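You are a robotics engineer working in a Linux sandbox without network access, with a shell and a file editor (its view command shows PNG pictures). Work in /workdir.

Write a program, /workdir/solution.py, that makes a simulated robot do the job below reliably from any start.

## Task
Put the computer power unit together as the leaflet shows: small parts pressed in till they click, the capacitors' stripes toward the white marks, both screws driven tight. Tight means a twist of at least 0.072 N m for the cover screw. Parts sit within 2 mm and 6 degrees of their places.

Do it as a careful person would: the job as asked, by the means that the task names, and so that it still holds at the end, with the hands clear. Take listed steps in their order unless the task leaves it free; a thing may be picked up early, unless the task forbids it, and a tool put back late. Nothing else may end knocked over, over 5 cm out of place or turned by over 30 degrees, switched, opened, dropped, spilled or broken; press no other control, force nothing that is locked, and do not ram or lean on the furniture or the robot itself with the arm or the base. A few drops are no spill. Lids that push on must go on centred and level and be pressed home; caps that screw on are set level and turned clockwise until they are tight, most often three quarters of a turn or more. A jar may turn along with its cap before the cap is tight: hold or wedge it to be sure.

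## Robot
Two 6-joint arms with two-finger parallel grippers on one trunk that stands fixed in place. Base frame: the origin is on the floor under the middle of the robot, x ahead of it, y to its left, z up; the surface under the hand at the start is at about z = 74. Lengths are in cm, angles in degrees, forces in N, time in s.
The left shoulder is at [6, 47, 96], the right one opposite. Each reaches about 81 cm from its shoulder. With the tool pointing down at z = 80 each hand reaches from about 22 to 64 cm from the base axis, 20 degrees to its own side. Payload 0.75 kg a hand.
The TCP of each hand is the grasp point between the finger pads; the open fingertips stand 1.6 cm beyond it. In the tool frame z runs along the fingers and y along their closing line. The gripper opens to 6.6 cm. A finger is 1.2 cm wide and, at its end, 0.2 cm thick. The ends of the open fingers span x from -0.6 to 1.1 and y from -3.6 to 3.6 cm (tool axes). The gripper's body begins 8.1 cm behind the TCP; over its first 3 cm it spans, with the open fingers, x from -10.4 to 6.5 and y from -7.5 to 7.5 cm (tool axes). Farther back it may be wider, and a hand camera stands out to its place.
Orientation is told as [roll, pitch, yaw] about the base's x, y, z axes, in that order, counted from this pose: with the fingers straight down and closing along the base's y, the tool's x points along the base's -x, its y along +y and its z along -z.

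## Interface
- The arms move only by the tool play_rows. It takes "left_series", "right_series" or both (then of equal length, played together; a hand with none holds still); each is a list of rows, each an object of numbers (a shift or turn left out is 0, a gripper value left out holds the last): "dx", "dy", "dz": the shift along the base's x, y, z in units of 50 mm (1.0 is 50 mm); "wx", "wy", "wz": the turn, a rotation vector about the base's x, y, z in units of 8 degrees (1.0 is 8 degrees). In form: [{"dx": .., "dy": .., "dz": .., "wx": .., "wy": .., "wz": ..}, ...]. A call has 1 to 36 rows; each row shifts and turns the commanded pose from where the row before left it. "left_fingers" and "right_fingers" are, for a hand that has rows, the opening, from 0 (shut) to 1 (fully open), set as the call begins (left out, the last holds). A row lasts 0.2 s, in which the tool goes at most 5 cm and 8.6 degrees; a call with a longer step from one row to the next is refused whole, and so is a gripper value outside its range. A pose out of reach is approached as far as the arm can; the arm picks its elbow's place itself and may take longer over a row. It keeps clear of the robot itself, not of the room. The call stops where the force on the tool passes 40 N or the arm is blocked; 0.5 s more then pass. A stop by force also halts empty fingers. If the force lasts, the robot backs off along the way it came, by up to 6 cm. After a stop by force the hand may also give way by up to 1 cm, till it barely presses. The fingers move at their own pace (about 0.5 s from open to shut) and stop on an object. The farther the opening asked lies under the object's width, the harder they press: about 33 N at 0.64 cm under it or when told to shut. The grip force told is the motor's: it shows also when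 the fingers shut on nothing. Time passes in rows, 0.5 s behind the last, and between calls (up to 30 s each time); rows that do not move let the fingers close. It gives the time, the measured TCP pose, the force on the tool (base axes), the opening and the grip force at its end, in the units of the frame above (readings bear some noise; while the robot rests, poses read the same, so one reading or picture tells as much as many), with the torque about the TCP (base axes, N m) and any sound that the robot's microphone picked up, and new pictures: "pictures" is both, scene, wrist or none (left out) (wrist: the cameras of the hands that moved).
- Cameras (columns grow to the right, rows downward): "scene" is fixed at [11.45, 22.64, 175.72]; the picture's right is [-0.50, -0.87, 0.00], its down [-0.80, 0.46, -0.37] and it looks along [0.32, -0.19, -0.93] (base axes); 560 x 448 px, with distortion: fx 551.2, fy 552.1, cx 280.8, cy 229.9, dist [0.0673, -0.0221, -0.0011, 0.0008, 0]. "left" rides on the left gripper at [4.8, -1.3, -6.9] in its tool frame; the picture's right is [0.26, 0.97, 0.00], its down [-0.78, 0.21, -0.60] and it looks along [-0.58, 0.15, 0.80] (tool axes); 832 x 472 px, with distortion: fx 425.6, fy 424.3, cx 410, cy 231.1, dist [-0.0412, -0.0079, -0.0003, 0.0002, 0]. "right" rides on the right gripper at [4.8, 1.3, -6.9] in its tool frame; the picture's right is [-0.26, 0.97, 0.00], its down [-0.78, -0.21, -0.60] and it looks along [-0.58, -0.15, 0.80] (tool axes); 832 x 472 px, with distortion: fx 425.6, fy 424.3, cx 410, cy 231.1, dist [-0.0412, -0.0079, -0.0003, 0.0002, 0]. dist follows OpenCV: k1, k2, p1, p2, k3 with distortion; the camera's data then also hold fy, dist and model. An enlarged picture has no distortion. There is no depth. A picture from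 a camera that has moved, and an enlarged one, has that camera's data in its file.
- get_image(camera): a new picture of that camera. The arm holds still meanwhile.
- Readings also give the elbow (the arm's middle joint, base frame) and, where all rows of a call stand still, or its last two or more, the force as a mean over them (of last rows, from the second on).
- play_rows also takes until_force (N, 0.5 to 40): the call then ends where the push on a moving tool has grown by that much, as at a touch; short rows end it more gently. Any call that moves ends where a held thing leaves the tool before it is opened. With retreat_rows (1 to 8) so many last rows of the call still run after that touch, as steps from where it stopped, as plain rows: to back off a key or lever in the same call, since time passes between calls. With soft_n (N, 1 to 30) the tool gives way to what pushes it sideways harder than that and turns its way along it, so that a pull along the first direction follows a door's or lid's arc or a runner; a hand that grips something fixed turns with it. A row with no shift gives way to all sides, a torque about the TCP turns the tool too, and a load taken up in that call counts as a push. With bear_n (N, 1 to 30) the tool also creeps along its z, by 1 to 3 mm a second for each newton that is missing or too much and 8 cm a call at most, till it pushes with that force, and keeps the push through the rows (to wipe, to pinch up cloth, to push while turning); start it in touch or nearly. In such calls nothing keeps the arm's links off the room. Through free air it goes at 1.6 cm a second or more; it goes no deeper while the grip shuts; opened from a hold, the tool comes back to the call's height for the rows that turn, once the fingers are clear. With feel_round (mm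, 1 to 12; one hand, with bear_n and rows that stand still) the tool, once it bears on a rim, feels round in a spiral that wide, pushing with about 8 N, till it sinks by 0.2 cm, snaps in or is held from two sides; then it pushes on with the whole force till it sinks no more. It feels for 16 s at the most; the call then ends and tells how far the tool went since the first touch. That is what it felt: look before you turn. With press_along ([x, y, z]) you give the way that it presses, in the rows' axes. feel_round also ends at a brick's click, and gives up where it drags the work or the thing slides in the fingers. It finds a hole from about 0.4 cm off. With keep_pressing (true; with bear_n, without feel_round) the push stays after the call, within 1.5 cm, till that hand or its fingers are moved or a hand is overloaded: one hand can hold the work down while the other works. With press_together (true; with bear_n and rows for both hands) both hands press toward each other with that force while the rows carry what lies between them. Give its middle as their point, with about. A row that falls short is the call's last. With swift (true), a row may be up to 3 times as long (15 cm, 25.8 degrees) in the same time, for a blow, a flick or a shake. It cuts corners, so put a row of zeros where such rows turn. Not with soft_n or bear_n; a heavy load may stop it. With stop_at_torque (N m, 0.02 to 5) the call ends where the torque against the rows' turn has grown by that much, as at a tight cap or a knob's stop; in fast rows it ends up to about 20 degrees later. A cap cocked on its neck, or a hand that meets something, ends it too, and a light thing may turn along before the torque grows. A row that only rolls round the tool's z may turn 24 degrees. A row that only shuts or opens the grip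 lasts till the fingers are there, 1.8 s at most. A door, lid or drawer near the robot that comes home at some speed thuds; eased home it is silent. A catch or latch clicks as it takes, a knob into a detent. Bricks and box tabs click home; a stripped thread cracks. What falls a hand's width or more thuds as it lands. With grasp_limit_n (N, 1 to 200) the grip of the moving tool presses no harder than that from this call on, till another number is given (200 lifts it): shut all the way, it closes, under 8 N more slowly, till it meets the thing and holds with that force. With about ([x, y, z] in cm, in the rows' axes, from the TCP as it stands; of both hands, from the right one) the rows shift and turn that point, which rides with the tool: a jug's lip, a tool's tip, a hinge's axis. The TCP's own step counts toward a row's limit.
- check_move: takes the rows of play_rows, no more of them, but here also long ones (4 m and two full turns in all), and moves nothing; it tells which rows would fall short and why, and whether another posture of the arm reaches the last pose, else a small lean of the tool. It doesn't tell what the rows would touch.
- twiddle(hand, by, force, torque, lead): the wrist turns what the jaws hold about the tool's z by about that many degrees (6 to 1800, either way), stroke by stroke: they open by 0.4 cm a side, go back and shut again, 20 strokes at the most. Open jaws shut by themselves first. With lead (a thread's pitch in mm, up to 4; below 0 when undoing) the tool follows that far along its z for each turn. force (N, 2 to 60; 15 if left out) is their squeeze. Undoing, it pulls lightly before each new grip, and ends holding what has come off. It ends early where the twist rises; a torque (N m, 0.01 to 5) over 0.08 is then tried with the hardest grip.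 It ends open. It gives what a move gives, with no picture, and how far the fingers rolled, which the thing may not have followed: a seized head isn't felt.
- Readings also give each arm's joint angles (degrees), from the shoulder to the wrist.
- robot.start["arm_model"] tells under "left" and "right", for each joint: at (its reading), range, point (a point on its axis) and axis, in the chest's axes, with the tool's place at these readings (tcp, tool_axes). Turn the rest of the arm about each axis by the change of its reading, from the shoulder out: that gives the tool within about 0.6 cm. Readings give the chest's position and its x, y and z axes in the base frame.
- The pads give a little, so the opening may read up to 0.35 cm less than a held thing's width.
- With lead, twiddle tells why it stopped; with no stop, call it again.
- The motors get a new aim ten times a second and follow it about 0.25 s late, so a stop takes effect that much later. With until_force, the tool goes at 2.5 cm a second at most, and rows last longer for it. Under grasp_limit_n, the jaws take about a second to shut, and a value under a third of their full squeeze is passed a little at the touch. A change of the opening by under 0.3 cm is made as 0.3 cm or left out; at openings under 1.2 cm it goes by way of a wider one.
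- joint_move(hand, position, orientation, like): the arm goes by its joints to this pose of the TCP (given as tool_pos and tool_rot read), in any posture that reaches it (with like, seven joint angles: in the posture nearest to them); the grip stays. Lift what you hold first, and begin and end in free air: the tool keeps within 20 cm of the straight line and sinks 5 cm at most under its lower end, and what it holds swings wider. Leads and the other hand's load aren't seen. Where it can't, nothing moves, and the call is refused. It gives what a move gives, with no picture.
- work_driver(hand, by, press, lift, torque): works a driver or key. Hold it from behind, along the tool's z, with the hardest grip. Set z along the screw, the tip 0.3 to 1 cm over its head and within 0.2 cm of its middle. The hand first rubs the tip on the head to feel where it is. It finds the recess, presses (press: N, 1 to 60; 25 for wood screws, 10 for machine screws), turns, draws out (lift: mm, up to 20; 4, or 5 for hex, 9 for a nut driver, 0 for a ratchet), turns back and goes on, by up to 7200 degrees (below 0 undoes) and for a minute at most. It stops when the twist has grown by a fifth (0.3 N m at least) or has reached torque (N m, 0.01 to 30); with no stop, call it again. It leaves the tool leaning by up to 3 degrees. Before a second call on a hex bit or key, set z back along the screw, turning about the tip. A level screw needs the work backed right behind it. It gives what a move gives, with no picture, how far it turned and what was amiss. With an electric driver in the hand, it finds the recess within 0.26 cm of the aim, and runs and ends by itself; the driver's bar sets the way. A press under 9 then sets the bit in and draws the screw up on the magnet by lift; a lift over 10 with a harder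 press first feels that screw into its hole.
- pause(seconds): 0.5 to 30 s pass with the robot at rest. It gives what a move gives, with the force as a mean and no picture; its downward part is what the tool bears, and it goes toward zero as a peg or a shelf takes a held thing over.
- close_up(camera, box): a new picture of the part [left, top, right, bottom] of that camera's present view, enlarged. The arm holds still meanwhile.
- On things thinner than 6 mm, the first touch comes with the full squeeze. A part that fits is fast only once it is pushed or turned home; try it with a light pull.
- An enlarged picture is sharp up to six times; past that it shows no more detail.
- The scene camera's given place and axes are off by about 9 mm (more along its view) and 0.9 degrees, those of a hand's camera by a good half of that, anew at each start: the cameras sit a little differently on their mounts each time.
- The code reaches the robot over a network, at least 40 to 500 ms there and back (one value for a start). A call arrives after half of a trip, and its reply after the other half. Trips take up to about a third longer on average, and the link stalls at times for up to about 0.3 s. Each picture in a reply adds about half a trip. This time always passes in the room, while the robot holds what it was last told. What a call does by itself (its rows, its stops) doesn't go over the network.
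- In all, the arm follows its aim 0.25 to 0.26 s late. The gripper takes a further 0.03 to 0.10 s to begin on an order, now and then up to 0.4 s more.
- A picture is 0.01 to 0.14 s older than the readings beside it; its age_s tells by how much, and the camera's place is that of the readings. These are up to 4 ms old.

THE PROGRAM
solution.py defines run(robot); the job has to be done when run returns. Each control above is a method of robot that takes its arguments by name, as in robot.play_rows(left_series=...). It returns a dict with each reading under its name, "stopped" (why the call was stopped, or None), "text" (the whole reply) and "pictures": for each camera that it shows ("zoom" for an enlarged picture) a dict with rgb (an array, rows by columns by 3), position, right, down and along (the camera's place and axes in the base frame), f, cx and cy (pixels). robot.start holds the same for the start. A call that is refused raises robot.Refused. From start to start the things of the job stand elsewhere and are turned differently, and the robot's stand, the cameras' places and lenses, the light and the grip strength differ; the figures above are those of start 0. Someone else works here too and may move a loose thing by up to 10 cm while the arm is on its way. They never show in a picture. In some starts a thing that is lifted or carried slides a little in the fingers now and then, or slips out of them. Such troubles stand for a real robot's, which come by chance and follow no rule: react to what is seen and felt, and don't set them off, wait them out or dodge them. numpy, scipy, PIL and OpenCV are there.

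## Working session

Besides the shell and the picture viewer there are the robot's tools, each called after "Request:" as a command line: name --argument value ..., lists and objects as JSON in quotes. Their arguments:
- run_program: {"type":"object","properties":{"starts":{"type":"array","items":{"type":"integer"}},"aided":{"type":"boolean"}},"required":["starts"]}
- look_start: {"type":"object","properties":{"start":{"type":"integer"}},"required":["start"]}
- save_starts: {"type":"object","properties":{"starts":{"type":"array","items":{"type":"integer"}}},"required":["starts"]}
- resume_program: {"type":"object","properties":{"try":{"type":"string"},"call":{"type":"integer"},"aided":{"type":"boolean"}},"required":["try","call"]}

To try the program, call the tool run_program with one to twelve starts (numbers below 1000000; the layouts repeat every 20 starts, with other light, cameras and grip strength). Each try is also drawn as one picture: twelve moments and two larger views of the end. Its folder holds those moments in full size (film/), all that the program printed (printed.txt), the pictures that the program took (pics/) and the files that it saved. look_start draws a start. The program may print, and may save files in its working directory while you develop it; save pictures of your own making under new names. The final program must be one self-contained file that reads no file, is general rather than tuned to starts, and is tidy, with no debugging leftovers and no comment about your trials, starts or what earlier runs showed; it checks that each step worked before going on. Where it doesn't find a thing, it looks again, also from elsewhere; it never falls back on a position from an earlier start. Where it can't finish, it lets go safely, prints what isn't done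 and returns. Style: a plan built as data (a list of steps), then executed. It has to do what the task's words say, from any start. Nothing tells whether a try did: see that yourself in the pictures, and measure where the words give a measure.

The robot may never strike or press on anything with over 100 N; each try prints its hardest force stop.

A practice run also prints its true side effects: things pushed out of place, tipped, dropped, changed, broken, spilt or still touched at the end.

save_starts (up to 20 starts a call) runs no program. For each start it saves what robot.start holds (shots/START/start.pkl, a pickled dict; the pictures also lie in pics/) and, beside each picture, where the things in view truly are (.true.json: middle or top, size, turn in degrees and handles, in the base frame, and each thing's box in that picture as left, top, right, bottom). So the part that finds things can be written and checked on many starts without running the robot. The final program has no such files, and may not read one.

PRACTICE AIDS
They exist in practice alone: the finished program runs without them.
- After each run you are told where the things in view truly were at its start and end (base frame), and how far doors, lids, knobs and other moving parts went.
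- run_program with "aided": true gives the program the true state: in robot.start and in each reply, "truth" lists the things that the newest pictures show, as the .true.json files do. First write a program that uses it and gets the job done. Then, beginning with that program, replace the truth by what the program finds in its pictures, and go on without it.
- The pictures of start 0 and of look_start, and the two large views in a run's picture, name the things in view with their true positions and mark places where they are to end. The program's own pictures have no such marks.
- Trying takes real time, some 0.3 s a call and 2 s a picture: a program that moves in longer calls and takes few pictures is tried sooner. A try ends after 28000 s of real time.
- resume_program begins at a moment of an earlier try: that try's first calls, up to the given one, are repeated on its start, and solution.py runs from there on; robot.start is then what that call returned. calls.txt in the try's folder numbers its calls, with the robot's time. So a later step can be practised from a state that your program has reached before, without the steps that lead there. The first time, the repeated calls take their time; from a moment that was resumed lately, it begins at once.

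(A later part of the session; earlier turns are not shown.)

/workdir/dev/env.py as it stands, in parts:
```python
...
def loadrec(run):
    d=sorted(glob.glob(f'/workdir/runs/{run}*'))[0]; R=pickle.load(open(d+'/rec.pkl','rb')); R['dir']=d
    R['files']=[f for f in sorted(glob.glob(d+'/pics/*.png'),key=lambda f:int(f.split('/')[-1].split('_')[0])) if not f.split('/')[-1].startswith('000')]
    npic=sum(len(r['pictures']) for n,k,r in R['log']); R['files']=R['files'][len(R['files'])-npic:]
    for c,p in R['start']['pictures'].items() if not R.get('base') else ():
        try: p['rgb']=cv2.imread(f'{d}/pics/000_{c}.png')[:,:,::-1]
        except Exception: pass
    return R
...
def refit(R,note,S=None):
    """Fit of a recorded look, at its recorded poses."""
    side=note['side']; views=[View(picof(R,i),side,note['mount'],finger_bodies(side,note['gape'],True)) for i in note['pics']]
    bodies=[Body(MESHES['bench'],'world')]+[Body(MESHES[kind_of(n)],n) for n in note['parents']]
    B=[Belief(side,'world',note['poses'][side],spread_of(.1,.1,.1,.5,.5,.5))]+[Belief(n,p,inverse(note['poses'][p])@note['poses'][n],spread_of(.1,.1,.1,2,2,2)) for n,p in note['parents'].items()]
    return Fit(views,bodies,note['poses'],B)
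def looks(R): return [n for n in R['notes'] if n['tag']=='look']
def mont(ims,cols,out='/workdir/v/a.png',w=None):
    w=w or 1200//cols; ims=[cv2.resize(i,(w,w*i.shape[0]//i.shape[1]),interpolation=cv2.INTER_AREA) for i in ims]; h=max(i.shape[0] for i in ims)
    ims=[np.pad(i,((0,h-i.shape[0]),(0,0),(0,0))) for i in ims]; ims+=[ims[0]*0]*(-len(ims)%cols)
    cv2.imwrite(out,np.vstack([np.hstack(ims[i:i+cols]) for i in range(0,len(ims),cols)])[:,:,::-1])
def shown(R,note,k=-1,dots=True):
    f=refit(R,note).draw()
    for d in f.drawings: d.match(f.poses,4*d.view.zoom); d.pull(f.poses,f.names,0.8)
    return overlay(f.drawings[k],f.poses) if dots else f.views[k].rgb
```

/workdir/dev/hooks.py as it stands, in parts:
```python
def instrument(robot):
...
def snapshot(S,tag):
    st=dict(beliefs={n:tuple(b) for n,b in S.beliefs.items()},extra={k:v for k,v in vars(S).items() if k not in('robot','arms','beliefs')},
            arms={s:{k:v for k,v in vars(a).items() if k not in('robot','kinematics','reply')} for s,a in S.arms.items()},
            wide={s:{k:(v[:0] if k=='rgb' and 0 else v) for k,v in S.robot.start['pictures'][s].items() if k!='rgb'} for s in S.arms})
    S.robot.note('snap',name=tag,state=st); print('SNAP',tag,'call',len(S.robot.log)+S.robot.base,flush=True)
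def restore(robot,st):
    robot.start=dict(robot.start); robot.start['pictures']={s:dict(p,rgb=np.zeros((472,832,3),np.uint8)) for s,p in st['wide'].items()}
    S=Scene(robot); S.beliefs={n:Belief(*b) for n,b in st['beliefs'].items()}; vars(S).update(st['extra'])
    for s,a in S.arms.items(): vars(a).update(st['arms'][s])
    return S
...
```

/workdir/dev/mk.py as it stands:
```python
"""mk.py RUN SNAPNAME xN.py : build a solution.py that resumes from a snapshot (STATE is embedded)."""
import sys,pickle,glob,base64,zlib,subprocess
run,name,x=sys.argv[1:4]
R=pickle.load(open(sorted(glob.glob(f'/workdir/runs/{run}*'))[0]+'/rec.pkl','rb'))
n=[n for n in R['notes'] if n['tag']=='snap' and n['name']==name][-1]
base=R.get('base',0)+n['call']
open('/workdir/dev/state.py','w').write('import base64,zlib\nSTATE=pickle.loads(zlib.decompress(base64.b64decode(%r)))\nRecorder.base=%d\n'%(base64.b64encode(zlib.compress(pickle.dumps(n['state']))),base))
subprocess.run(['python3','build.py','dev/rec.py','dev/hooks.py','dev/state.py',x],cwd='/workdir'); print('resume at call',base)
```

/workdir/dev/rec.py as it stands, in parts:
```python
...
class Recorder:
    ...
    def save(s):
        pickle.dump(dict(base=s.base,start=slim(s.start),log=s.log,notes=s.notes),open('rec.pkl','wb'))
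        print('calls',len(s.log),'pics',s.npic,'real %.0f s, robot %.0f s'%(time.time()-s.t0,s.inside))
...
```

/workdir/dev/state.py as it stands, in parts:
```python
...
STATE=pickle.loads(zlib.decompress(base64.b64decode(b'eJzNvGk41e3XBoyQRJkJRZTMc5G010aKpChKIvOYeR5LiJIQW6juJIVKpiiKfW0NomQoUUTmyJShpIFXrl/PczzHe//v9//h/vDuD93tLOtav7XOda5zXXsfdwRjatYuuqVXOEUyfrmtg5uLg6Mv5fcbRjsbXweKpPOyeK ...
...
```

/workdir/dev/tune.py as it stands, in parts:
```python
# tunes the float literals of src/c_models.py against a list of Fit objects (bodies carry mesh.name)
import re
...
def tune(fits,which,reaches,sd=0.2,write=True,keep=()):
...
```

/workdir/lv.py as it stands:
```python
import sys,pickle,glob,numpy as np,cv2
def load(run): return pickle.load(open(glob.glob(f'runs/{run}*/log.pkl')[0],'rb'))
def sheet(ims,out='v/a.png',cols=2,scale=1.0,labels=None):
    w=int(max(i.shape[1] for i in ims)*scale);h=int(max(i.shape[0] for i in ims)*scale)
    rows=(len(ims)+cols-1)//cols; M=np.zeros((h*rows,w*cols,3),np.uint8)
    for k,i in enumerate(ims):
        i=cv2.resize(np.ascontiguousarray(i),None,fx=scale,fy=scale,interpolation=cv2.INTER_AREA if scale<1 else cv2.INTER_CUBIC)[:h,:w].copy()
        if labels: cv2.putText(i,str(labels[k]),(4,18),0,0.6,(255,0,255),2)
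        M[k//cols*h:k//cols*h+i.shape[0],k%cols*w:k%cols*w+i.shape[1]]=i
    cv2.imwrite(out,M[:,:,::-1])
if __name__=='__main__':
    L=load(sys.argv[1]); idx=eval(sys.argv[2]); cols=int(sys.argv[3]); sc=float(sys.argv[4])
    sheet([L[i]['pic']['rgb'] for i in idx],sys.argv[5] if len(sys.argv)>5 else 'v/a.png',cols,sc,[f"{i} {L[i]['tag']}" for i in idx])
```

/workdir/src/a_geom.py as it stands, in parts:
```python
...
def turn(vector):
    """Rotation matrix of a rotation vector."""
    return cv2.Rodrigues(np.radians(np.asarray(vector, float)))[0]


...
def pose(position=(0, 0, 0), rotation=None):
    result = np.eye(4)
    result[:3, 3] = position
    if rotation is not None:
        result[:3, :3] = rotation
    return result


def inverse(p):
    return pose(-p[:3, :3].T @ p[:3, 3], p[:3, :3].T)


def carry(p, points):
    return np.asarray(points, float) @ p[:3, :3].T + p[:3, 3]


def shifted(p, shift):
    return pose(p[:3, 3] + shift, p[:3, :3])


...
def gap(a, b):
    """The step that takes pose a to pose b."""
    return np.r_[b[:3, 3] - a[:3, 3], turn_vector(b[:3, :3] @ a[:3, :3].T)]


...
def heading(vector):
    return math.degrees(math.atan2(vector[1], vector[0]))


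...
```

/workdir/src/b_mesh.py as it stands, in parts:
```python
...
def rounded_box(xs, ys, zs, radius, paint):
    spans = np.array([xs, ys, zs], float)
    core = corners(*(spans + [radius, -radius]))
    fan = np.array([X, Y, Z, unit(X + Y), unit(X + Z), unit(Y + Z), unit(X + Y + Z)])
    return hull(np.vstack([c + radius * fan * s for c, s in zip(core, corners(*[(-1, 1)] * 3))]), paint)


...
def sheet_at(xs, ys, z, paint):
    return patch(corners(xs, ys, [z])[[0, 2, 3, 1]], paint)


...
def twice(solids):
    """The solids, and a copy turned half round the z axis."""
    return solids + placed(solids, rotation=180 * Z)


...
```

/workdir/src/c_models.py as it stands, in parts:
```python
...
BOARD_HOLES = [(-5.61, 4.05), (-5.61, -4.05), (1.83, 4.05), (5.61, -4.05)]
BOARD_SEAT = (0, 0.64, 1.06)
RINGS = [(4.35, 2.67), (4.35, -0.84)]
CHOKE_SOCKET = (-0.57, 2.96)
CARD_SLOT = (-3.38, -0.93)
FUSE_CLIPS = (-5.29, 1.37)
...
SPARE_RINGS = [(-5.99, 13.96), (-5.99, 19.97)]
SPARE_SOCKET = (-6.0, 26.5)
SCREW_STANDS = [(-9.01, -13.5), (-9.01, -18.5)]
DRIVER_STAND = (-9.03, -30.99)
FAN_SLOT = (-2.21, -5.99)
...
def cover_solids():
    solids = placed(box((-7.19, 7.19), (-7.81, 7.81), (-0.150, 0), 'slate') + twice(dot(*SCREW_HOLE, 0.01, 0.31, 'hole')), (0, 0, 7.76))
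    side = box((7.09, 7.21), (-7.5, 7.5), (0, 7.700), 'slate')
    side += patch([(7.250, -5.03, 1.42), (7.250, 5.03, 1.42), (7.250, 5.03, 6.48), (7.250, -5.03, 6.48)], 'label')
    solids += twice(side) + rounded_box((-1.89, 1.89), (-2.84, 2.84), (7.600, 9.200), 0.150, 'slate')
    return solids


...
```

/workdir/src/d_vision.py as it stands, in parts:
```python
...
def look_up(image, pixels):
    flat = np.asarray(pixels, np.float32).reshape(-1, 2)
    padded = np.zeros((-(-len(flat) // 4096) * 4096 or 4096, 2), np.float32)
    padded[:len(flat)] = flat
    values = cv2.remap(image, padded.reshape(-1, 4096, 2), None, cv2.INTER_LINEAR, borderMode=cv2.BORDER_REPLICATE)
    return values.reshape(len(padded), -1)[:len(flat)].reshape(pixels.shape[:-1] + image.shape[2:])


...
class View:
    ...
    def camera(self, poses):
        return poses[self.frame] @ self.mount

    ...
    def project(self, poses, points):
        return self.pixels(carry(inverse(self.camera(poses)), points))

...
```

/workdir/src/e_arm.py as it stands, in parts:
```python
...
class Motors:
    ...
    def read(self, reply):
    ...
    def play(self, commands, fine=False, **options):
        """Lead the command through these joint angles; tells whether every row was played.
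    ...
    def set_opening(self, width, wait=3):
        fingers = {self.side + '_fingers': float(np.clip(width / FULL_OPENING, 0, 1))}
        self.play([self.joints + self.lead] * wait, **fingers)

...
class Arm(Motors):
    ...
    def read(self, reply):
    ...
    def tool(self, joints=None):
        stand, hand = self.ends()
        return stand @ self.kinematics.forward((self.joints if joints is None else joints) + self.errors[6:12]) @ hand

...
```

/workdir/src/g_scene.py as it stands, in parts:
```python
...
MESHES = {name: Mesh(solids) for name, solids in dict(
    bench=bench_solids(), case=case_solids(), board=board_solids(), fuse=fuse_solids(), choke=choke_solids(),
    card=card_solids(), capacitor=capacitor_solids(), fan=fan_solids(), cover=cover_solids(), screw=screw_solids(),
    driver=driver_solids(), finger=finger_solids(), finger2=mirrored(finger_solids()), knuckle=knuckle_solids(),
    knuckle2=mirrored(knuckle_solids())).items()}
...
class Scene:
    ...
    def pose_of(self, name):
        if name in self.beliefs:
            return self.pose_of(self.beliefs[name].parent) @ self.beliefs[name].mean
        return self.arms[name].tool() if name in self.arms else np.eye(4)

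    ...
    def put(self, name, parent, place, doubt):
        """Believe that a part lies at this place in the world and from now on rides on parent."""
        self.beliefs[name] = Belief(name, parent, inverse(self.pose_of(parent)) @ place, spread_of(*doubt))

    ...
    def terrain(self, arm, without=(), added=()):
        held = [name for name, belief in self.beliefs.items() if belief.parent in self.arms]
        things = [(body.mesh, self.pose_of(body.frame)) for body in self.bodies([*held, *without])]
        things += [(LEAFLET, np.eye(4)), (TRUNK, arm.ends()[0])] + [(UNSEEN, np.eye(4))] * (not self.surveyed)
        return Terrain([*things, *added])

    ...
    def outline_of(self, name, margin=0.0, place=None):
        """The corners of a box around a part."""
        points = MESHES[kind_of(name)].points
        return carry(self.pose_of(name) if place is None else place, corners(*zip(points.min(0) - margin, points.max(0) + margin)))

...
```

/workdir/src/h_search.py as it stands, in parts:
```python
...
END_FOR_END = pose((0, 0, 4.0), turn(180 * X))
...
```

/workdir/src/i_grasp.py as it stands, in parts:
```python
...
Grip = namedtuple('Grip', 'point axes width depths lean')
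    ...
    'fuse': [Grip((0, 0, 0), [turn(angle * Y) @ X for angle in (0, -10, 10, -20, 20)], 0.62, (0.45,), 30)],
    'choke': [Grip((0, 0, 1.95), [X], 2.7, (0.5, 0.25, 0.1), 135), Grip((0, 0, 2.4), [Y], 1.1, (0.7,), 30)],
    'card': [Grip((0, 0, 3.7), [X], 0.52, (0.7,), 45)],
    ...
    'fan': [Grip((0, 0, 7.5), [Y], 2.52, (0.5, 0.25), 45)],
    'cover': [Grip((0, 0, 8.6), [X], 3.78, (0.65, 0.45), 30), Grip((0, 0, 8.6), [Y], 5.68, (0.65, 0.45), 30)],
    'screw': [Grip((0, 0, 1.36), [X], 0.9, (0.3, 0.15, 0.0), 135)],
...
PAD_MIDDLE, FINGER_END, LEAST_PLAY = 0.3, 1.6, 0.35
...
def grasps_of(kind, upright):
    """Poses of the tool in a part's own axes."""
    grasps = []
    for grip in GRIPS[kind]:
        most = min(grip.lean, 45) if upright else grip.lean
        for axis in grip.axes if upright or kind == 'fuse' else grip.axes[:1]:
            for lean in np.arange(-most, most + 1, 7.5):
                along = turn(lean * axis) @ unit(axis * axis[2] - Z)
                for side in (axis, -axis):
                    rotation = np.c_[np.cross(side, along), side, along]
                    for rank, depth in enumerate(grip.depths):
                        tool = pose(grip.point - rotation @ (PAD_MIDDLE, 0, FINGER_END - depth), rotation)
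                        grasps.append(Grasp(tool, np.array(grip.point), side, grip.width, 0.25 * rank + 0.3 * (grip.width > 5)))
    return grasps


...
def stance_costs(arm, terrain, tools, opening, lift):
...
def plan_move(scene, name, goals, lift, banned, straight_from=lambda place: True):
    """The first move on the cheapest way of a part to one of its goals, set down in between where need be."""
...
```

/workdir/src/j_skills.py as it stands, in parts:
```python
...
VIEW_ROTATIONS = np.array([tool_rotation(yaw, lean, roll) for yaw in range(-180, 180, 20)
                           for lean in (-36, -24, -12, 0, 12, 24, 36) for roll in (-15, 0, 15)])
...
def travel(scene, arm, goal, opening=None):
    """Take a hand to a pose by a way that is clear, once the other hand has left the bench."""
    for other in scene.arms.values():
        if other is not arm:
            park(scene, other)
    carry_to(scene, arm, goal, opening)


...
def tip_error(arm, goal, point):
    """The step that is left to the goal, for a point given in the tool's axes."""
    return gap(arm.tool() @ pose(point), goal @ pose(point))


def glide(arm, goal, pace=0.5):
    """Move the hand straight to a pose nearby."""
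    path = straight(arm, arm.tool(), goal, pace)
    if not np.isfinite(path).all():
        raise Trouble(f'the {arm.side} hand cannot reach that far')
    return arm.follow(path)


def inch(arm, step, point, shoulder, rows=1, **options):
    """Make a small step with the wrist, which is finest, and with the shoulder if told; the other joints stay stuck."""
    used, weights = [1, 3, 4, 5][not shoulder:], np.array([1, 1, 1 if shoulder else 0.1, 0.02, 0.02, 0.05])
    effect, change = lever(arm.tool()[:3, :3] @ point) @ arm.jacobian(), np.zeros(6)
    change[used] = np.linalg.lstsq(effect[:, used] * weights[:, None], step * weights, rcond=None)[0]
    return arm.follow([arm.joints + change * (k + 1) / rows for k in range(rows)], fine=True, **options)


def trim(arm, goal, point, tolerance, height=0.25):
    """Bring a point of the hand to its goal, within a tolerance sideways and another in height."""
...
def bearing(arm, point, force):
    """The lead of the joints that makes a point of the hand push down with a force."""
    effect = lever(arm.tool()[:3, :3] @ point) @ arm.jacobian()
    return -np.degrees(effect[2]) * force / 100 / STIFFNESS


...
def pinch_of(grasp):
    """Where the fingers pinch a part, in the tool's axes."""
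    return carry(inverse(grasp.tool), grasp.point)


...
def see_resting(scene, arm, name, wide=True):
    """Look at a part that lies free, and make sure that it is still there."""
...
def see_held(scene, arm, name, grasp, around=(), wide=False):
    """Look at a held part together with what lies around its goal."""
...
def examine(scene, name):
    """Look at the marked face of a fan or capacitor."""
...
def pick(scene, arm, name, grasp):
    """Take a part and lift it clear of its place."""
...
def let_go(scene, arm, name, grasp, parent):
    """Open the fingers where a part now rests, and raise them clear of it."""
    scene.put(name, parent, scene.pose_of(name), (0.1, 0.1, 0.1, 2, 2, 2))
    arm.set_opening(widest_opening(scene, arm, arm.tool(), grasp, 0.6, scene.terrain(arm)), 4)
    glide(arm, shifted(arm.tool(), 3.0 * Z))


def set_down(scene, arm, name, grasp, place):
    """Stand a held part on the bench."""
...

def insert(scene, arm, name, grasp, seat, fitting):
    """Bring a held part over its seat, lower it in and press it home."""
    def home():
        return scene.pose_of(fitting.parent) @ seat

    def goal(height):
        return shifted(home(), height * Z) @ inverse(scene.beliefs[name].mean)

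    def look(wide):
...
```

```bash
cd /workdir && grep -v -e 'trim' -e ' held' -e 'resting' runs/021_start0/printed.txt | head -50; grep -e 'trim 9' -e 'trim [678]' runs/021_start0/printed.txt
```

```text
choke left 8.6 False lean 50 45 [ 4.4 33.3  0. ] 6.3s
  grip 2.52 32.6
  down [ 0.08  0.08 -0.03 -0.01  0.36 -0.05] [-2.8 -0.1  7.5]
choke left 1.7 True lean 7 8 [0.32 3.62 1.25] 0.2s
  grip 2.55 33.0
  down [ 0.04 -0.02 -0.06 -0.52 -0.43  0.73] [-7.6  7.8  6.1]
   4 True [ 0.02 -0.02 -0.05 -0.43 -0.23  0.65] [ 0.48  0.54 11.48] []
   8 True [ 0.01 -0.01 -0.04 -0.43 -0.23  0.65] [ 6.45 -5.58 15.25] []
   12 True [ 0.    0.01 -0.04 -0.33 -0.13  0.66] [-0.34  1.8  18.63] []
   16 True [-0.    0.01 -0.03 -0.33 -0.23  0.55] [-6.25  7.71 23.34] []
   20 True [ 0.01 -0.01  0.03 -0.22 -0.43  0.42] [-9.83 12.7  26.65] []
   25 True [ 0.08  0.03  0.09  0.09 -0.92  0.16] [-4.06  6.55 31.12] []
   30 True [ 0.05 -0.    0.2   0.19 -1.02  0.54] [-2.03  6.61 33.92] ['heard: snap']
  rel [-0.05 -0.06 -0.04 -1.05  1.27 -0.46]
SNAP choke call 280
  marks capacitor 1 [0. 0. 0. 0. 0. 0.]
capacitor 1 left 7.1 False lean 46 45 [10.71 33.82  0.  ] 4.9s
  grip 2.04 32.9
  down [-0.06 -0.02 -0.16  0.41  0.44  0.52] [-0.5  1.   6.4]
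  marks capacitor 1 [0. 0. 0. 0. 0. 0.]
capacitor 1 left 0.6 True lean 8 7 [ 5.24 -0.14  1.19] 0.2s
  grip 2.04 33.1
  down [-0.12  0.21 -0.19  0.09  0.06  0.46] [ 3.4 -3.9  6.8]
   4 True [-0.13  0.21 -0.15  0.16  0.14  0.45] [ 8.37 -7.71  9.91] []
   8 True [-0.1   0.21 -0.14  0.01  0.27  0.33] [ 7.86 -6.88 13.03] []
   12 True [-0.03  0.19 -0.11 -0.05  0.05  0.34] [ 5.4  -4.53 15.06] []
   16 True [-0.02  0.12 -0.02 -0.12 -0.02  0.44] [ 7.57 -7.5  17.1 ] ['heard: snap']
  rel [ 0.   -0.04  0.07 -0.68 -0.38 -1.14]
SNAP capacitor 1 call 336
  marks capacitor 2 [ -3.88   0.96   0.18   7.04  -5.9  179.77]
capacitor 2 right 10.1 False lean 14 15 [-10.89 -17.75   1.12] 5.2s
  grip 2.04 32.4
  down [ 0.03  0.01 -0.07 -0.47 -0.08 -0.07] [ 0.2 -1.4  6.4]
capacitor 2 right 7.9 False lean 45 45 [-10.61  10.58   0.  ] 5.5s
  grip 2.04 33.0
  down [-0.12  0.1  -0.14 -1.18 -0.94  1.88] [1.5 1.3 4.5]
  marks capacitor 2 [0. 0. 0. 0. 0. 0.]
capacitor 2 left 0.9 True lean 0 0 [5.27 3.36 1.23] 0.3s
  grip 2.04 33.0
  down [ 0.06 -0.09 -0.24 -0.35  0.12  1.05] [-14.3  12.6   1.7]
   4 True [-0.02 -0.   -0.13 -0.05  0.33  1.04] [ 3.18 -3.37  4.11] []
   8 True [-0.03  0.   -0.11  0.05  0.33  0.94] [ 2.94 -3.4   9.65] []
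   12 True [ 0.   -0.02 -0.11 -0.05  0.23  0.94] [-3.42  2.8  11.45] []
   16 True [-0.05 -0.04  0.    0.04  0.33  0.74] [ 8.38 -7.83 14.1 ] ['heard: snap']
  rel [ 0.    0.07  0.09  0.98  0.49 -1.73]
SNAP capacitor 2 call 430
calls 211 pics 63 real 421 s, robot 371 s
    trim 9 [ 0.05  0.02 -0.12  0.03  0.3  -0.43]
```

View /workdir/runs/021_start0/film.png

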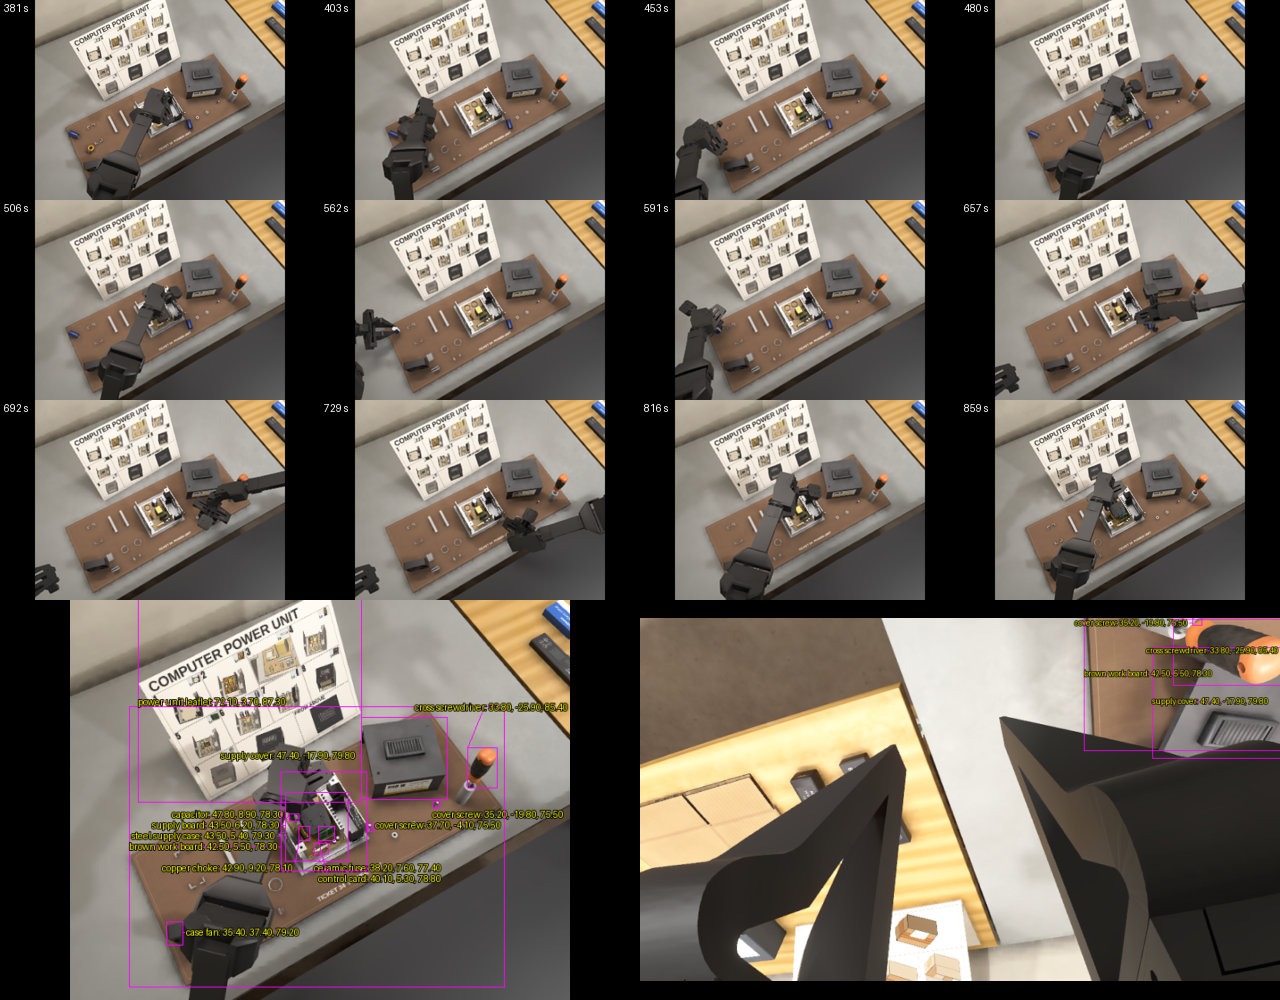

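```bash
cd /workdir
python3 - <<'EOF'
s=open('src/j_skills.py').read()
a=s.index("def insert(")
s=s[:a]+'''def press(arm, point, most):
    """Push down with a point of the hand, harder and harder, till a snap is heard; tells whether it was."""
    clicks, resting = arm.clicks, arm.joints + arm.lead
    start = arm.tool()
    for force in range(5, most + 1, 5):
        ok = arm.play([resting + bearing(arm, point, force)] * 3)
        print('  ', force, ok, tip_error(arm, start, point), arm.force, [l for l in arm.reply['text'].split('\\n') if not l.startswith(('left', 'right', 'time', 'chest'))])
        if not ok:
            return arm.clicks > clicks
        if arm.clicks > clicks:
            break
    arm.play([resting] * 2)
    return arm.clicks > clicks


def insert(scene, arm, name, grasp, seat, fitting):
    """Take a held part through its gates, lower it onto its seat and press it home."""
    def goal(offset):
        return shifted(scene.pose_of(fitting.parent) @ seat, offset) @ inverse(scene.beliefs[name].mean)

    def look(wide):
        see_held(scene, arm, name, grasp, [scene.outline_of(name, 1.5, scene.pose_of(fitting.parent) @ seat)], wide)
        return scene.beliefs[name].mean[:3, 3]

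    travel(scene, arm, goal(fitting.gates[0] + 1.5 * Z))
    foot = look(True)
    for gate in fitting.gates:
        glide(arm, goal(gate))
        trim(arm, goal(gate), foot, 0.15)
        foot = look(False)
        trim(arm, goal(gate), foot, 0.06, 0.3)
    if fitting.gates[-1][2] - fitting.drop > 2:
        glide(arm, goal((fitting.drop + 0.9) * Z), 0.3)
        print('  glided', tip_error(arm, goal((fitting.drop + 0.9) * Z), foot), arm.force)
        trim(arm, goal((fitting.drop + 0.7) * Z), foot, 0.1, 0.3)
    inch(arm, tip_error(arm, goal(fitting.drop * Z), foot), foot, True, 6, touching=True)
    print('  down', tip_error(arm, goal(fitting.drop * Z), foot), arm.force)
    if not fitting.drop:
        press(arm, pinch_of(grasp), fitting.force)
    let_go(scene, arm, name, grasp, fitting.parent)
    if fitting.drop:
        scene.put(name, fitting.parent, scene.pose_of(fitting.parent) @ seat, (0.1, 0.1, 0.3, 1, 1, 1))
    see_resting(scene, arm, name)
    print('  rel', gap(scene.pose_of(fitting.parent) @ seat, scene.pose_of(name)))


def push_home(scene, name, spot, force):
    """Press on a spot of a part with shut fingertips; tells whether it snapped."""
    tip, target = np.array([PAD_MIDDLE, 0, FINGER_END]), carry(scene.pose_of(name), spot)
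    tools = np.tile(np.eye(4), (len(VIEW_ROTATIONS), 1, 1))
    tools[:, :3, :3], tools[:, :3, 3] = VIEW_ROTATIONS, target + 0.3 * Z - VIEW_ROTATIONS @ tip
    leans = np.degrees(np.arccos(-VIEW_ROTATIONS[:, 2, 2]))
    costs = [stance_costs(arm, scene.terrain(arm), tools, 0.0, 3.0) + (leans / 25)**2 for arm in scene.arms.values()]
    side, best = np.unravel_index(np.argmin(costs), np.shape(costs))
    arm = list(scene.arms.values())[side]

    def goal(height):
        return pose(carry(scene.pose_of(name), spot) + height * Z - VIEW_ROTATIONS[best] @ tip, VIEW_ROTATIONS[best])

    travel(scene, arm, goal(2.0), 2.5)
    see_resting(scene, arm, name)
    arm.set_opening(0.0)
    glide(arm, goal(0.7))
    trim(arm, goal(0.5), tip, 0.12, 0.3)
    inch(arm, tip_error(arm, goal(-0.1), tip), tip, True, 4, touching=True)
    print('  touch', tip_error(arm, goal(0), tip), arm.force)
    snapped = press(arm, tip, force)
    glide(arm, goal(3.0))
    arm.set_opening(3.0)
    see_resting(scene, arm, name)
    return snapped
'''
open('src/j_skills.py','w').write(s)
EOF
cat > dev/x12.py <<'EOF'
Fitting=namedtuple('Fitting','parent seats gates drop force')
def run(robot):
    robot=Recorder(robot); instrument(robot)
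    try:
        S=restore(robot,STATE)
        spin=lambda p,n:[p@pose(rotation=turn(k*360/n*Z)) for k in range(n)]
        for name,F in (('fan',Fitting('case',[pose((*FAN_SLOT,0.2))],np.array([(0,0.45,8.7),(0,0.05,5.3)]),1.4,30)),('cover',Fitting('case',spin(pose((0,0,0.7)),2),np.array([(0,0,8.3),(0,0,1.2)]),0,25))):
            if name=='fan': examine(S,name)
            for k in range(4):
                G=np.array([shifted(S.pose_of('case')@p,F.drop*Z) for p in F.seats]); t=time.time()
                m,c=plan_move(S,name,G,F.gates[0][2]+1.5-F.drop,[],is_upright); a=m.arm
                print(name,a.side,'%.1f'%c,m.final,'lean %.0f %.0f'%tuple(np.degrees(np.arccos(-(p@m.grasp.tool)[2,2])) for p in (S.pose_of(name),m.target)),m.target[:3,3],'%.1fs'%(time.time()-t))
                seat=inverse(S.pose_of('case'))@shifted(m.target,-F.drop*Z)
                pick(S,a,name,m.grasp)
                if m.final: insert(S,a,name,m.grasp,seat,F); break
                f=set_down(S,a,name,m.grasp,m.target)
            if name=='fan': print(push_home(S,name,(0,0,8.02),35),'rel',gap(S.pose_of('case')@seat,S.pose_of(name)))
            snapshot(S,name)
    except Exception: traceback.print_exc()
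    robot.save()
EOF
python3 dev/mk.py 021 'capacitor 2' dev/x12.py
```

```text
resume at call 430
```

Request:
resume_program --try "021_start0" --call 430

```text
start 0: the program ran to its end; ended at 1006 s after 68 calls; force stops 0; side effects: psu cover is still touched; picture: runs/022_start0/film.png
truly, at the start (base frame, cm): supply board middle [48.5, 22.6, 78.6], turned -90.0 degrees; case fan middle [35.4, 37.4, 79.2], turned 164.0 degrees; supply cover middle [47.4, -17.9, 79.8], turned 69.0 degrees; ceramic fuse middle [31.0, 22.5, 76.3], turned -90.0 degrees; copper choke middle [43.6, 37.6, 75.8], turned -58.0 degrees; control card middle [31.0, 32.0, 77.8], turned -90.0 degrees; capacitor middle [32.5, -3.2, 76.3], turned 76.0 degrees; capacitor middle [52.4, 41.1, 76.3], turned -55.0 degrees; cover screw middle [37.7, -4.1, 75.5], turned -167.0 degrees; cover screw middle [35.2, -19.8, 75.5], turned 155.0 degrees; cross screwdriver middle [33.8, -25.9, 85.4], turned -115.0 degrees; steel supply case middle [43.5, 5.4, 79.3], turned -90.0 degrees; brown work board middle [42.5, 5.5, 78.3], turned -90.0 degrees; power unit leaflet middle [72.1, 3.7, 87.3], turned -86.0 degrees
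truly, at the end (base frame, cm): supply board middle [43.5, 6.3, 78.3], turned -90.0 degrees; case fan middle [41.2, -0.5, 79.4], turned -90.0 degrees; supply cover middle [47.3, -17.9, 79.8], turned 69.0 degrees; ceramic fuse middle [38.2, 7.6, 77.4], turned -90.0 degrees; copper choke middle [42.9, 9.2, 78.1], turned 90.0 degrees; control card middle [40.1, 5.3, 78.8], turned 90.0 degrees; capacitor middle [47.8, 8.9, 78.3], turned -91.0 degrees; capacitor middle [47.8, 5.4, 78.3], turned -90.0 degrees; cover screw middle [37.7, -4.1, 75.5], turned -167.0 degrees; cover screw middle [35.2, -19.8, 75.5], turned 155.0 degrees; cross screwdriver middle [33.8, -25.9, 85.4], turned -115.0 degrees; steel supply case middle [43.4, 5.4, 79.3], turned -90.0 degrees; brown work board middle [42.5, 5.5, 78.3], turned -90.0 degrees; power unit leaflet middle [72.1, 3.7, 87.3], turned -86.0 degrees
resting fan [  0.69 256.7 ] bg [  0.82 384.5 ]
    trim 0 [-0.02 -0.   -0.25  0.31 -0.08 -0.73]
  resting fan [  0.77 135.1 ] bg [  0.79 166.35]
    trim 0 [ 0.01  0.02 -0.    0.1  -0.07 -0.62]
    trim 3 [-0.   -0.08  0.03 -1.04 -0.37 -0.02]
  grip 2.41 33.4
  held fan [  0.92 129.1 ] [ 0.09  0.   -0.03  0.08  0.78 -0.21] bg [  0.87 145.7 ]
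  held fan [  0.84 238.3 ] [-0.01 -0.01 -0.01  0.08 -0.11  0.05] bg [  0.76 773.2 ]
    trim 2 [ 0.02  0.08 -0.14  0.21  0.11 -0.43]
  held fan [  0.82 140.4 ] [ 0.01 -0.   -0.01  0.03  0.07 -0.04] bg [  0.76 454.05]
    trim 4 [ 0.04  0.05 -0.2   0.11  0.19 -0.38]
    trim 0 [ 0.1  -0.1   0.18 -0.47 -0.11  0.54]
  held fan [  0.79 133.5 ] [-0.02 -0.01  0.    0.06 -0.16  0.05] bg [  0.77 405.3 ]
    trim 2 [ 0.02 -0.04  0.02 -0.05  0.19  1.01]
  glided [-0.01 -0.02 -0.06  0.11  0.22 -0.23] [ 3.4 -3.7  5. ]
    trim 0 [-0.01 -0.02 -0.26  0.11  0.22 -0.23]
  down [ 0.04 -0.06  0.09 -0.18  0.13 -0.12] [ 4.9 -7.3  4.7]
  resting fan [  0.83 225.2 ] bg [   0.8 1118.6]
  rel [ 0.01  0.03  0.24  0.24  0.79 -0.36]
  resting fan [  0.73 219.3 ] bg [  0.81 993.55]
    trim 1 [-0.08 -0.06 -0.21 -0.33 -0.07 -0.12]
  touch [ 0.03 -0.1   0.15 -0.34 -0.42  0.32] [ 0.3 -0.6  1.5]
   5 True [ 0.01 -0.03  0.1  -0.17 -0.1   0.  ] [ 3.99 -6.22  6.57] []
   10 True [ 0.01 -0.06  0.11 -0.22 -0.02 -0.02] [ 6.16 -8.85 11.07] []
   15 True [ 0.04 -0.15  0.1  -0.34 -0.21  0.01] [-0.66  0.18 12.92] []
   20 True [ 0.05 -0.16  0.11 -0.42 -0.26  0.01] [ 3.5  -4.59 18.62] []
   25 True [ 0.06 -0.18  0.12 -0.34 -0.21  0.  ] [ 12.36 -17.02  23.68] []
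   30 True [ 0.08 -0.19  0.12 -0.44 -0.04  0.06] [  8.97 -12.2   26.47] []
   35 True [ 0.09 -0.22  0.13 -0.53 -0.09  0.07] [ 11.27 -16.    31.1 ] []
  resting fan [  0.73 164.45] bg [  0.85 868.65]
False rel [-0.05 -0.09  0.24 -0.92  1.41 -0.8 ]
SNAP fan call 487
cover right 1.9 True lean 30 30 [0.96 0.03 0.75] 0.2s
  resting cover [  0.81 466.35] bg [  0.83 332.95]
    trim 0 [ 0.06 -0.01  0.15  0.03 -0.48  0.17]
  resting cover [  0.81 244.25] bg [  0.84 147.95]
    trim 0 [ 0.04 -0.01  0.    0.14 -0.39  0.13]
    trim 4 [ 0.09 -0.03  0.05  0.8  -0.46  0.2 ]
  grip 4.15 32.9
Traceback (most recent call last):
  File "solution.py", line 2003, in run
    pick(S,a,name,m.grasp)
    ~~~~^^^^^^^^^^^^^^^^^^
  File "solution.py", line 1835, in pick
    raise Trouble(f'the fingers did not close on the {name}')
<run_path>.Trouble: the fingers did not close on the cover
calls 68 pics 19 real 117 s, robot 111 s
```

```bash
cd /workdir && export OMP_NUM_THREADS=1 OPENBLAS_NUM_THREADS=1 && rm -f v/a.png && python3 - <<'EOF'
exec(open('dev/env.py').read())
R=loadrec('022'); L=looks(R)
print([(i,l) for i,(n,k,r) in enumerate(R['log']) for l in r['text'].split('\n') if 'heard' in l])
mont([shown(R,L[-2],0),shown(R,L[-1]),shown(R,L[-3],0),shown(R,L[-3])],2,w=660)
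EOF
```

```text
[]
```

View /workdir/v/a.png

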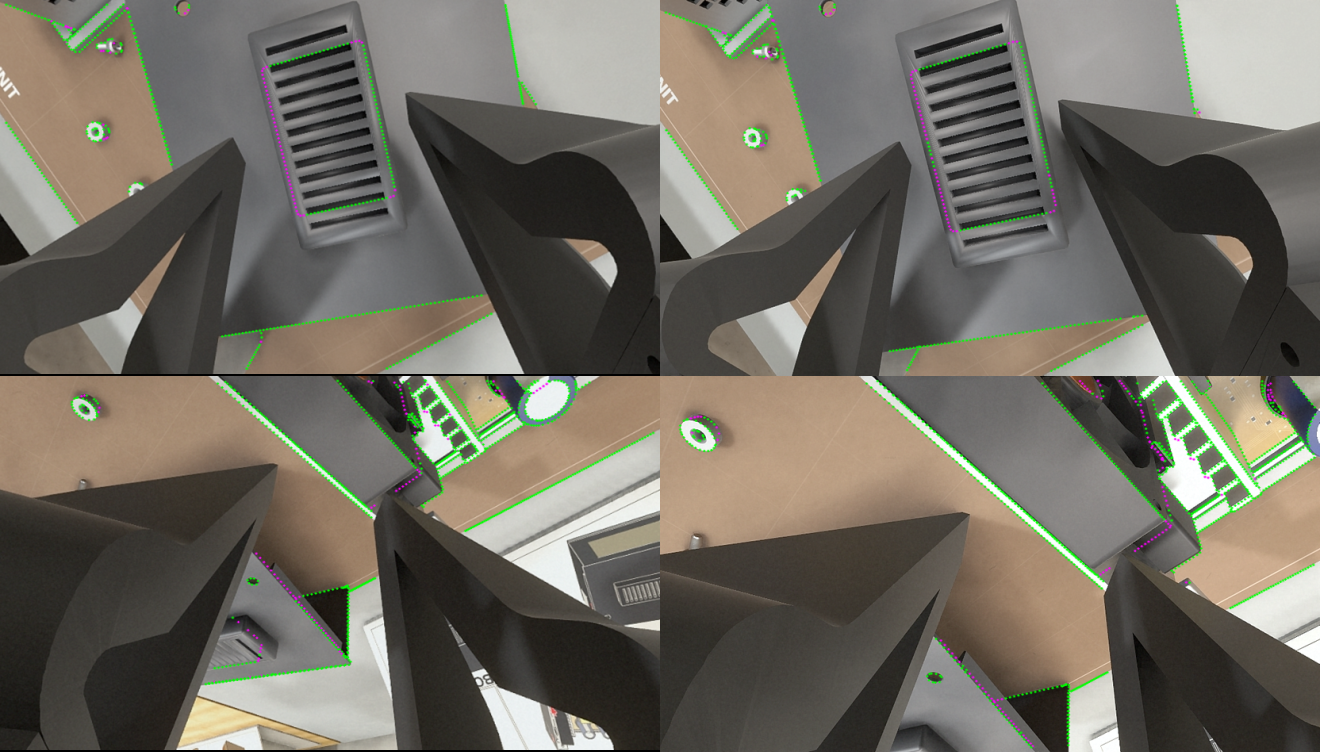

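```bash
cd /workdir && export OMP_NUM_THREADS=1 OPENBLAS_NUM_THREADS=1 && sed -n 70,90p dev/tune.py; rm -f v/a.png && python3 - <<'EOF'
exec(open('dev/env.py').read())
R=loadrec('022'); L=looks(R); ims=[]
for n,z in ((L[-1],9.25),(L[-2],9.25),(L[-1],7.76)):
    f=refit(R,n); v=f.views[0]; P=n['poses']['cover']; print(carry(inverse(P),v.camera(f.poses)[:3,3]))
    g=np.linspace(-5,5,440); pts=np.stack(np.broadcast_arrays(g[None,:],-g[:,None],z),-1)
    im=look_up(v.rgb,v.project(f.poses,carry(P,pts))); im=np.clip(im*1.6,0,255).astype(np.uint8)
    for k in range(11): im[min(44*k,439),::3]=(0,255,255); im[::3,min(44*k,439)]=(0,255,255)
    ims.append(im)
mont(ims,3,w=440)
EOF
```

```text
                    e=body.mesh.edges[d.edge[mine]]; t=d.part[mine][None,:,None]
                    dP=D[n][1][:,e[:,0]]*(1-t)+D[n][1][:,e[:,1]]*t
                    R=(f.poses[body.frame]@body.offset)[:3,:3]
                    Jp[mine[:,None],D[n][0]]=np.einsum('pij,ij->ip',dP,pull[mine]@R)
                W=d.weight*getattr(f,'worth',1.0)
                A+=Jp.T@(Jp*W[:,None]); B+=Jp.T@(Jx*W[:,None]); a+=Jp.T@(W*d.miss)
            K=B@np.linalg.inv(H); S+=A-K@B.T; b+=a-K@g; f.drawings=[]
        step=np.linalg.solve(S,b); v[free]+=np.clip(step*(1.6 if reach>6 else 1.2),-0.15,0.15); v=np.maximum(v,0.011)
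        print('reach',reach,'support %.3f'%np.mean(sup),'max step %.3f'%np.abs(step).max(),flush=True)
    sdv=np.sqrt(np.diag(np.linalg.inv(S)))
    print(' '.join('L%d:%g>%.2f(%.2f)'%(keys[i][1]+1,v0[i],v[i],s) for i,s in zip(free,sdv) if abs(v[i]-v0[i])>0.1))
    new=subst(text,G,v,lambda x:repr(round(float(x),2)))
    if write: open(SRC,'w').write(new)
    M=make(new,names)
    for f in fits: remesh(f,M)
[-1.41  0.3  19.52]
[-1.43  0.59 21.48]
[-1.41  0.3  19.52]
```

View /workdir/v/a.png

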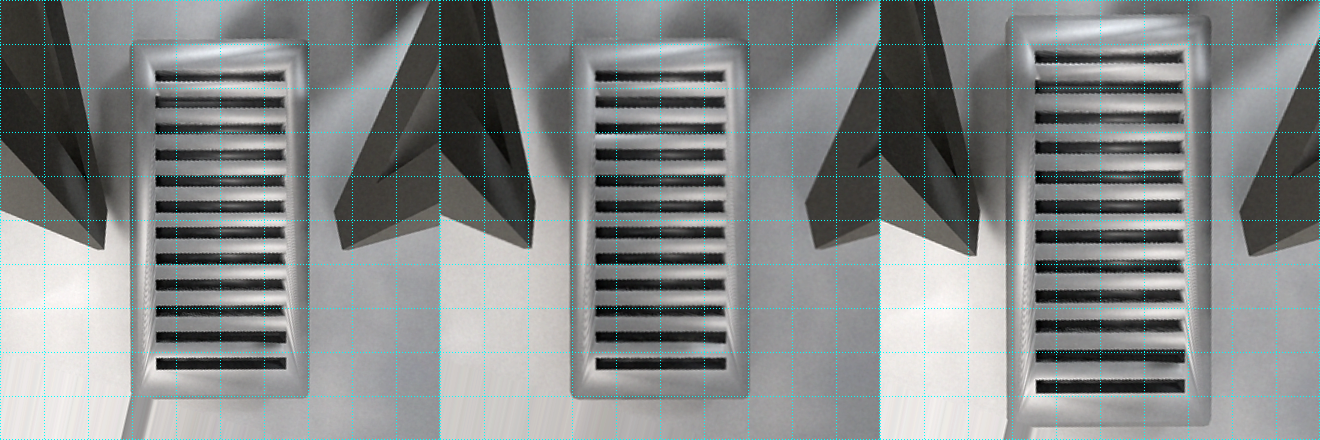

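```bash
cd /workdir && export OMP_NUM_THREADS=1 OPENBLAS_NUM_THREADS=1 && cp src/c_models.py dev/c_models_1.py && python3 - <<'EOF'
s=open('src/c_models.py').read()
s=s.replace("""    solids += twice(side) + rounded_box((-1.89, 1.89), (-2.84, 2.84), (7.600, 9.200), 0.150, 'slate')
    return solids
""","""    for y in np.linspace(-3.26, 3.26, 12):
        solids += sheet_at((-1.48, 1.48), (y - 0.130, y + 0.130), 9.260, 'black')
    return solids + twice(side) + rounded_box((-2.11, 2.11), (-4.15, 4.15), (7.600, 9.250), 0.150, 'slate')
""")
open('src/c_models.py','w').write(s)
s=open('src/i_grasp.py').read()
s=s.replace("[Grip((0, 0, 8.6), [X], 3.78, (0.65, 0.45), 30), Grip((0, 0, 8.6), [Y], 5.68, (0.65, 0.45), 30)]","[Grip((0, 0, 8.7), [X], 4.25, (0.65, 0.45), 37.5)]")
s=s.replace(" + 0.3 * (grip.width > 5)","")
s=s.replace("Grip((0, 0, 1.95), [X], 2.7,","Grip((0, 0, 1.95), [X], 2.66,")
open('src/i_grasp.py','w').write(s)
exec(open('dev/env.py').read()); exec(open('dev/tune.py').read())
for n,m in MESHES.items(): m.name=n
fits=[]
for run,sel in (('019',slice(None)),('020',slice(None)),('021',slice(None,None,3)),('022',slice(-3,None))):
    R=loadrec(run)
    for n in looks(R)[sel]:
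        if run=='020':
            for c in ('capacitor 1','capacitor 2'):
                P=n['poses'][c]
                if c=='capacitor 2': P=P@END_FOR_END
                n['poses'][c]=P@pose(rotation=turn(heading(P[2,:3])*Z))
        f=refit(R,n); f.views=f.views[-1:]; fits.append(f)
print(len(fits))
tune(fits,['cover','capacitor','choke','screw'],[6,4,4],keep=(7.19,7.81,7.76,7.09,7.21,7.5,23.5,0.3,0.76,4.81,6.43)+tuple(abs(x) for p in BOARD_HOLES+RINGS+SPARE_RINGS+SCREW_STANDS+[BOARD_SEAT,CHOKE_SOCKET,CARD_SLOT,FUSE_CLIPS,SPARE_SOCKET,DRIVER_STAND,FAN_SLOT] for x in p))
EOF
diff dev/c_models_1.py src/c_models.py | grep '^>'
```

```text
37
reach 6 support 0.821 max step 0.037
reach 4 support 0.827 max step 0.012
reach 4 support 0.827 max step 0.014

>     ring = lathe([(0.88 + 0.48 * np.cos(a), 0.53 * np.sin(a)) for a in angles], 'copper', sides=20)
>     return box((-1.1, 1.1), (-0.71, 0.71), (0, 0.6), 'black') + placed(ring, (0, 0, 1.95), 90 * X)
>     profile = [(0, 0), (0.99, 0), (1.08, 0.1), (1.08, 3.89), (1.03, 3.99), (0, 3.99)]
>     stripe = [radius * way + z * Z for way in arc for radius, z in ((1.09, 0.3), (1.09, 4.0), (0.76, 0.3), (0.76, 4.0))]
>     solids = placed(box((-7.19, 7.19), (-7.81, 7.81), (-0.150, 0), 'slate') + twice(dot(*SCREW_HOLE, 0.01, 0.3, 'hole')), (0, 0, 7.76))
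>     side += patch([(7.250, -5.03, 1.45), (7.250, 5.03, 1.45), (7.250, 5.03, 6.48), (7.250, -5.03, 6.48)], 'label')
>     for y in np.linspace(-3.26, 3.26, 12):
>         solids += sheet_at((-1.46, 1.46), (y - 0.130, y + 0.130), 9.260, 'black')
>     return solids + twice(side) + rounded_box((-2.08, 2.08), (-4.16, 4.16), (7.600, 9.250), 0.150, 'slate')
>     return lathe([(0, 0), (0.19, 0), (0.23, 0.06), (0.23, 1.18), (0.44, 1.18), (0.44, 1.46), (0.34, 1.56), (0, 1.56)], 'zinc')
```

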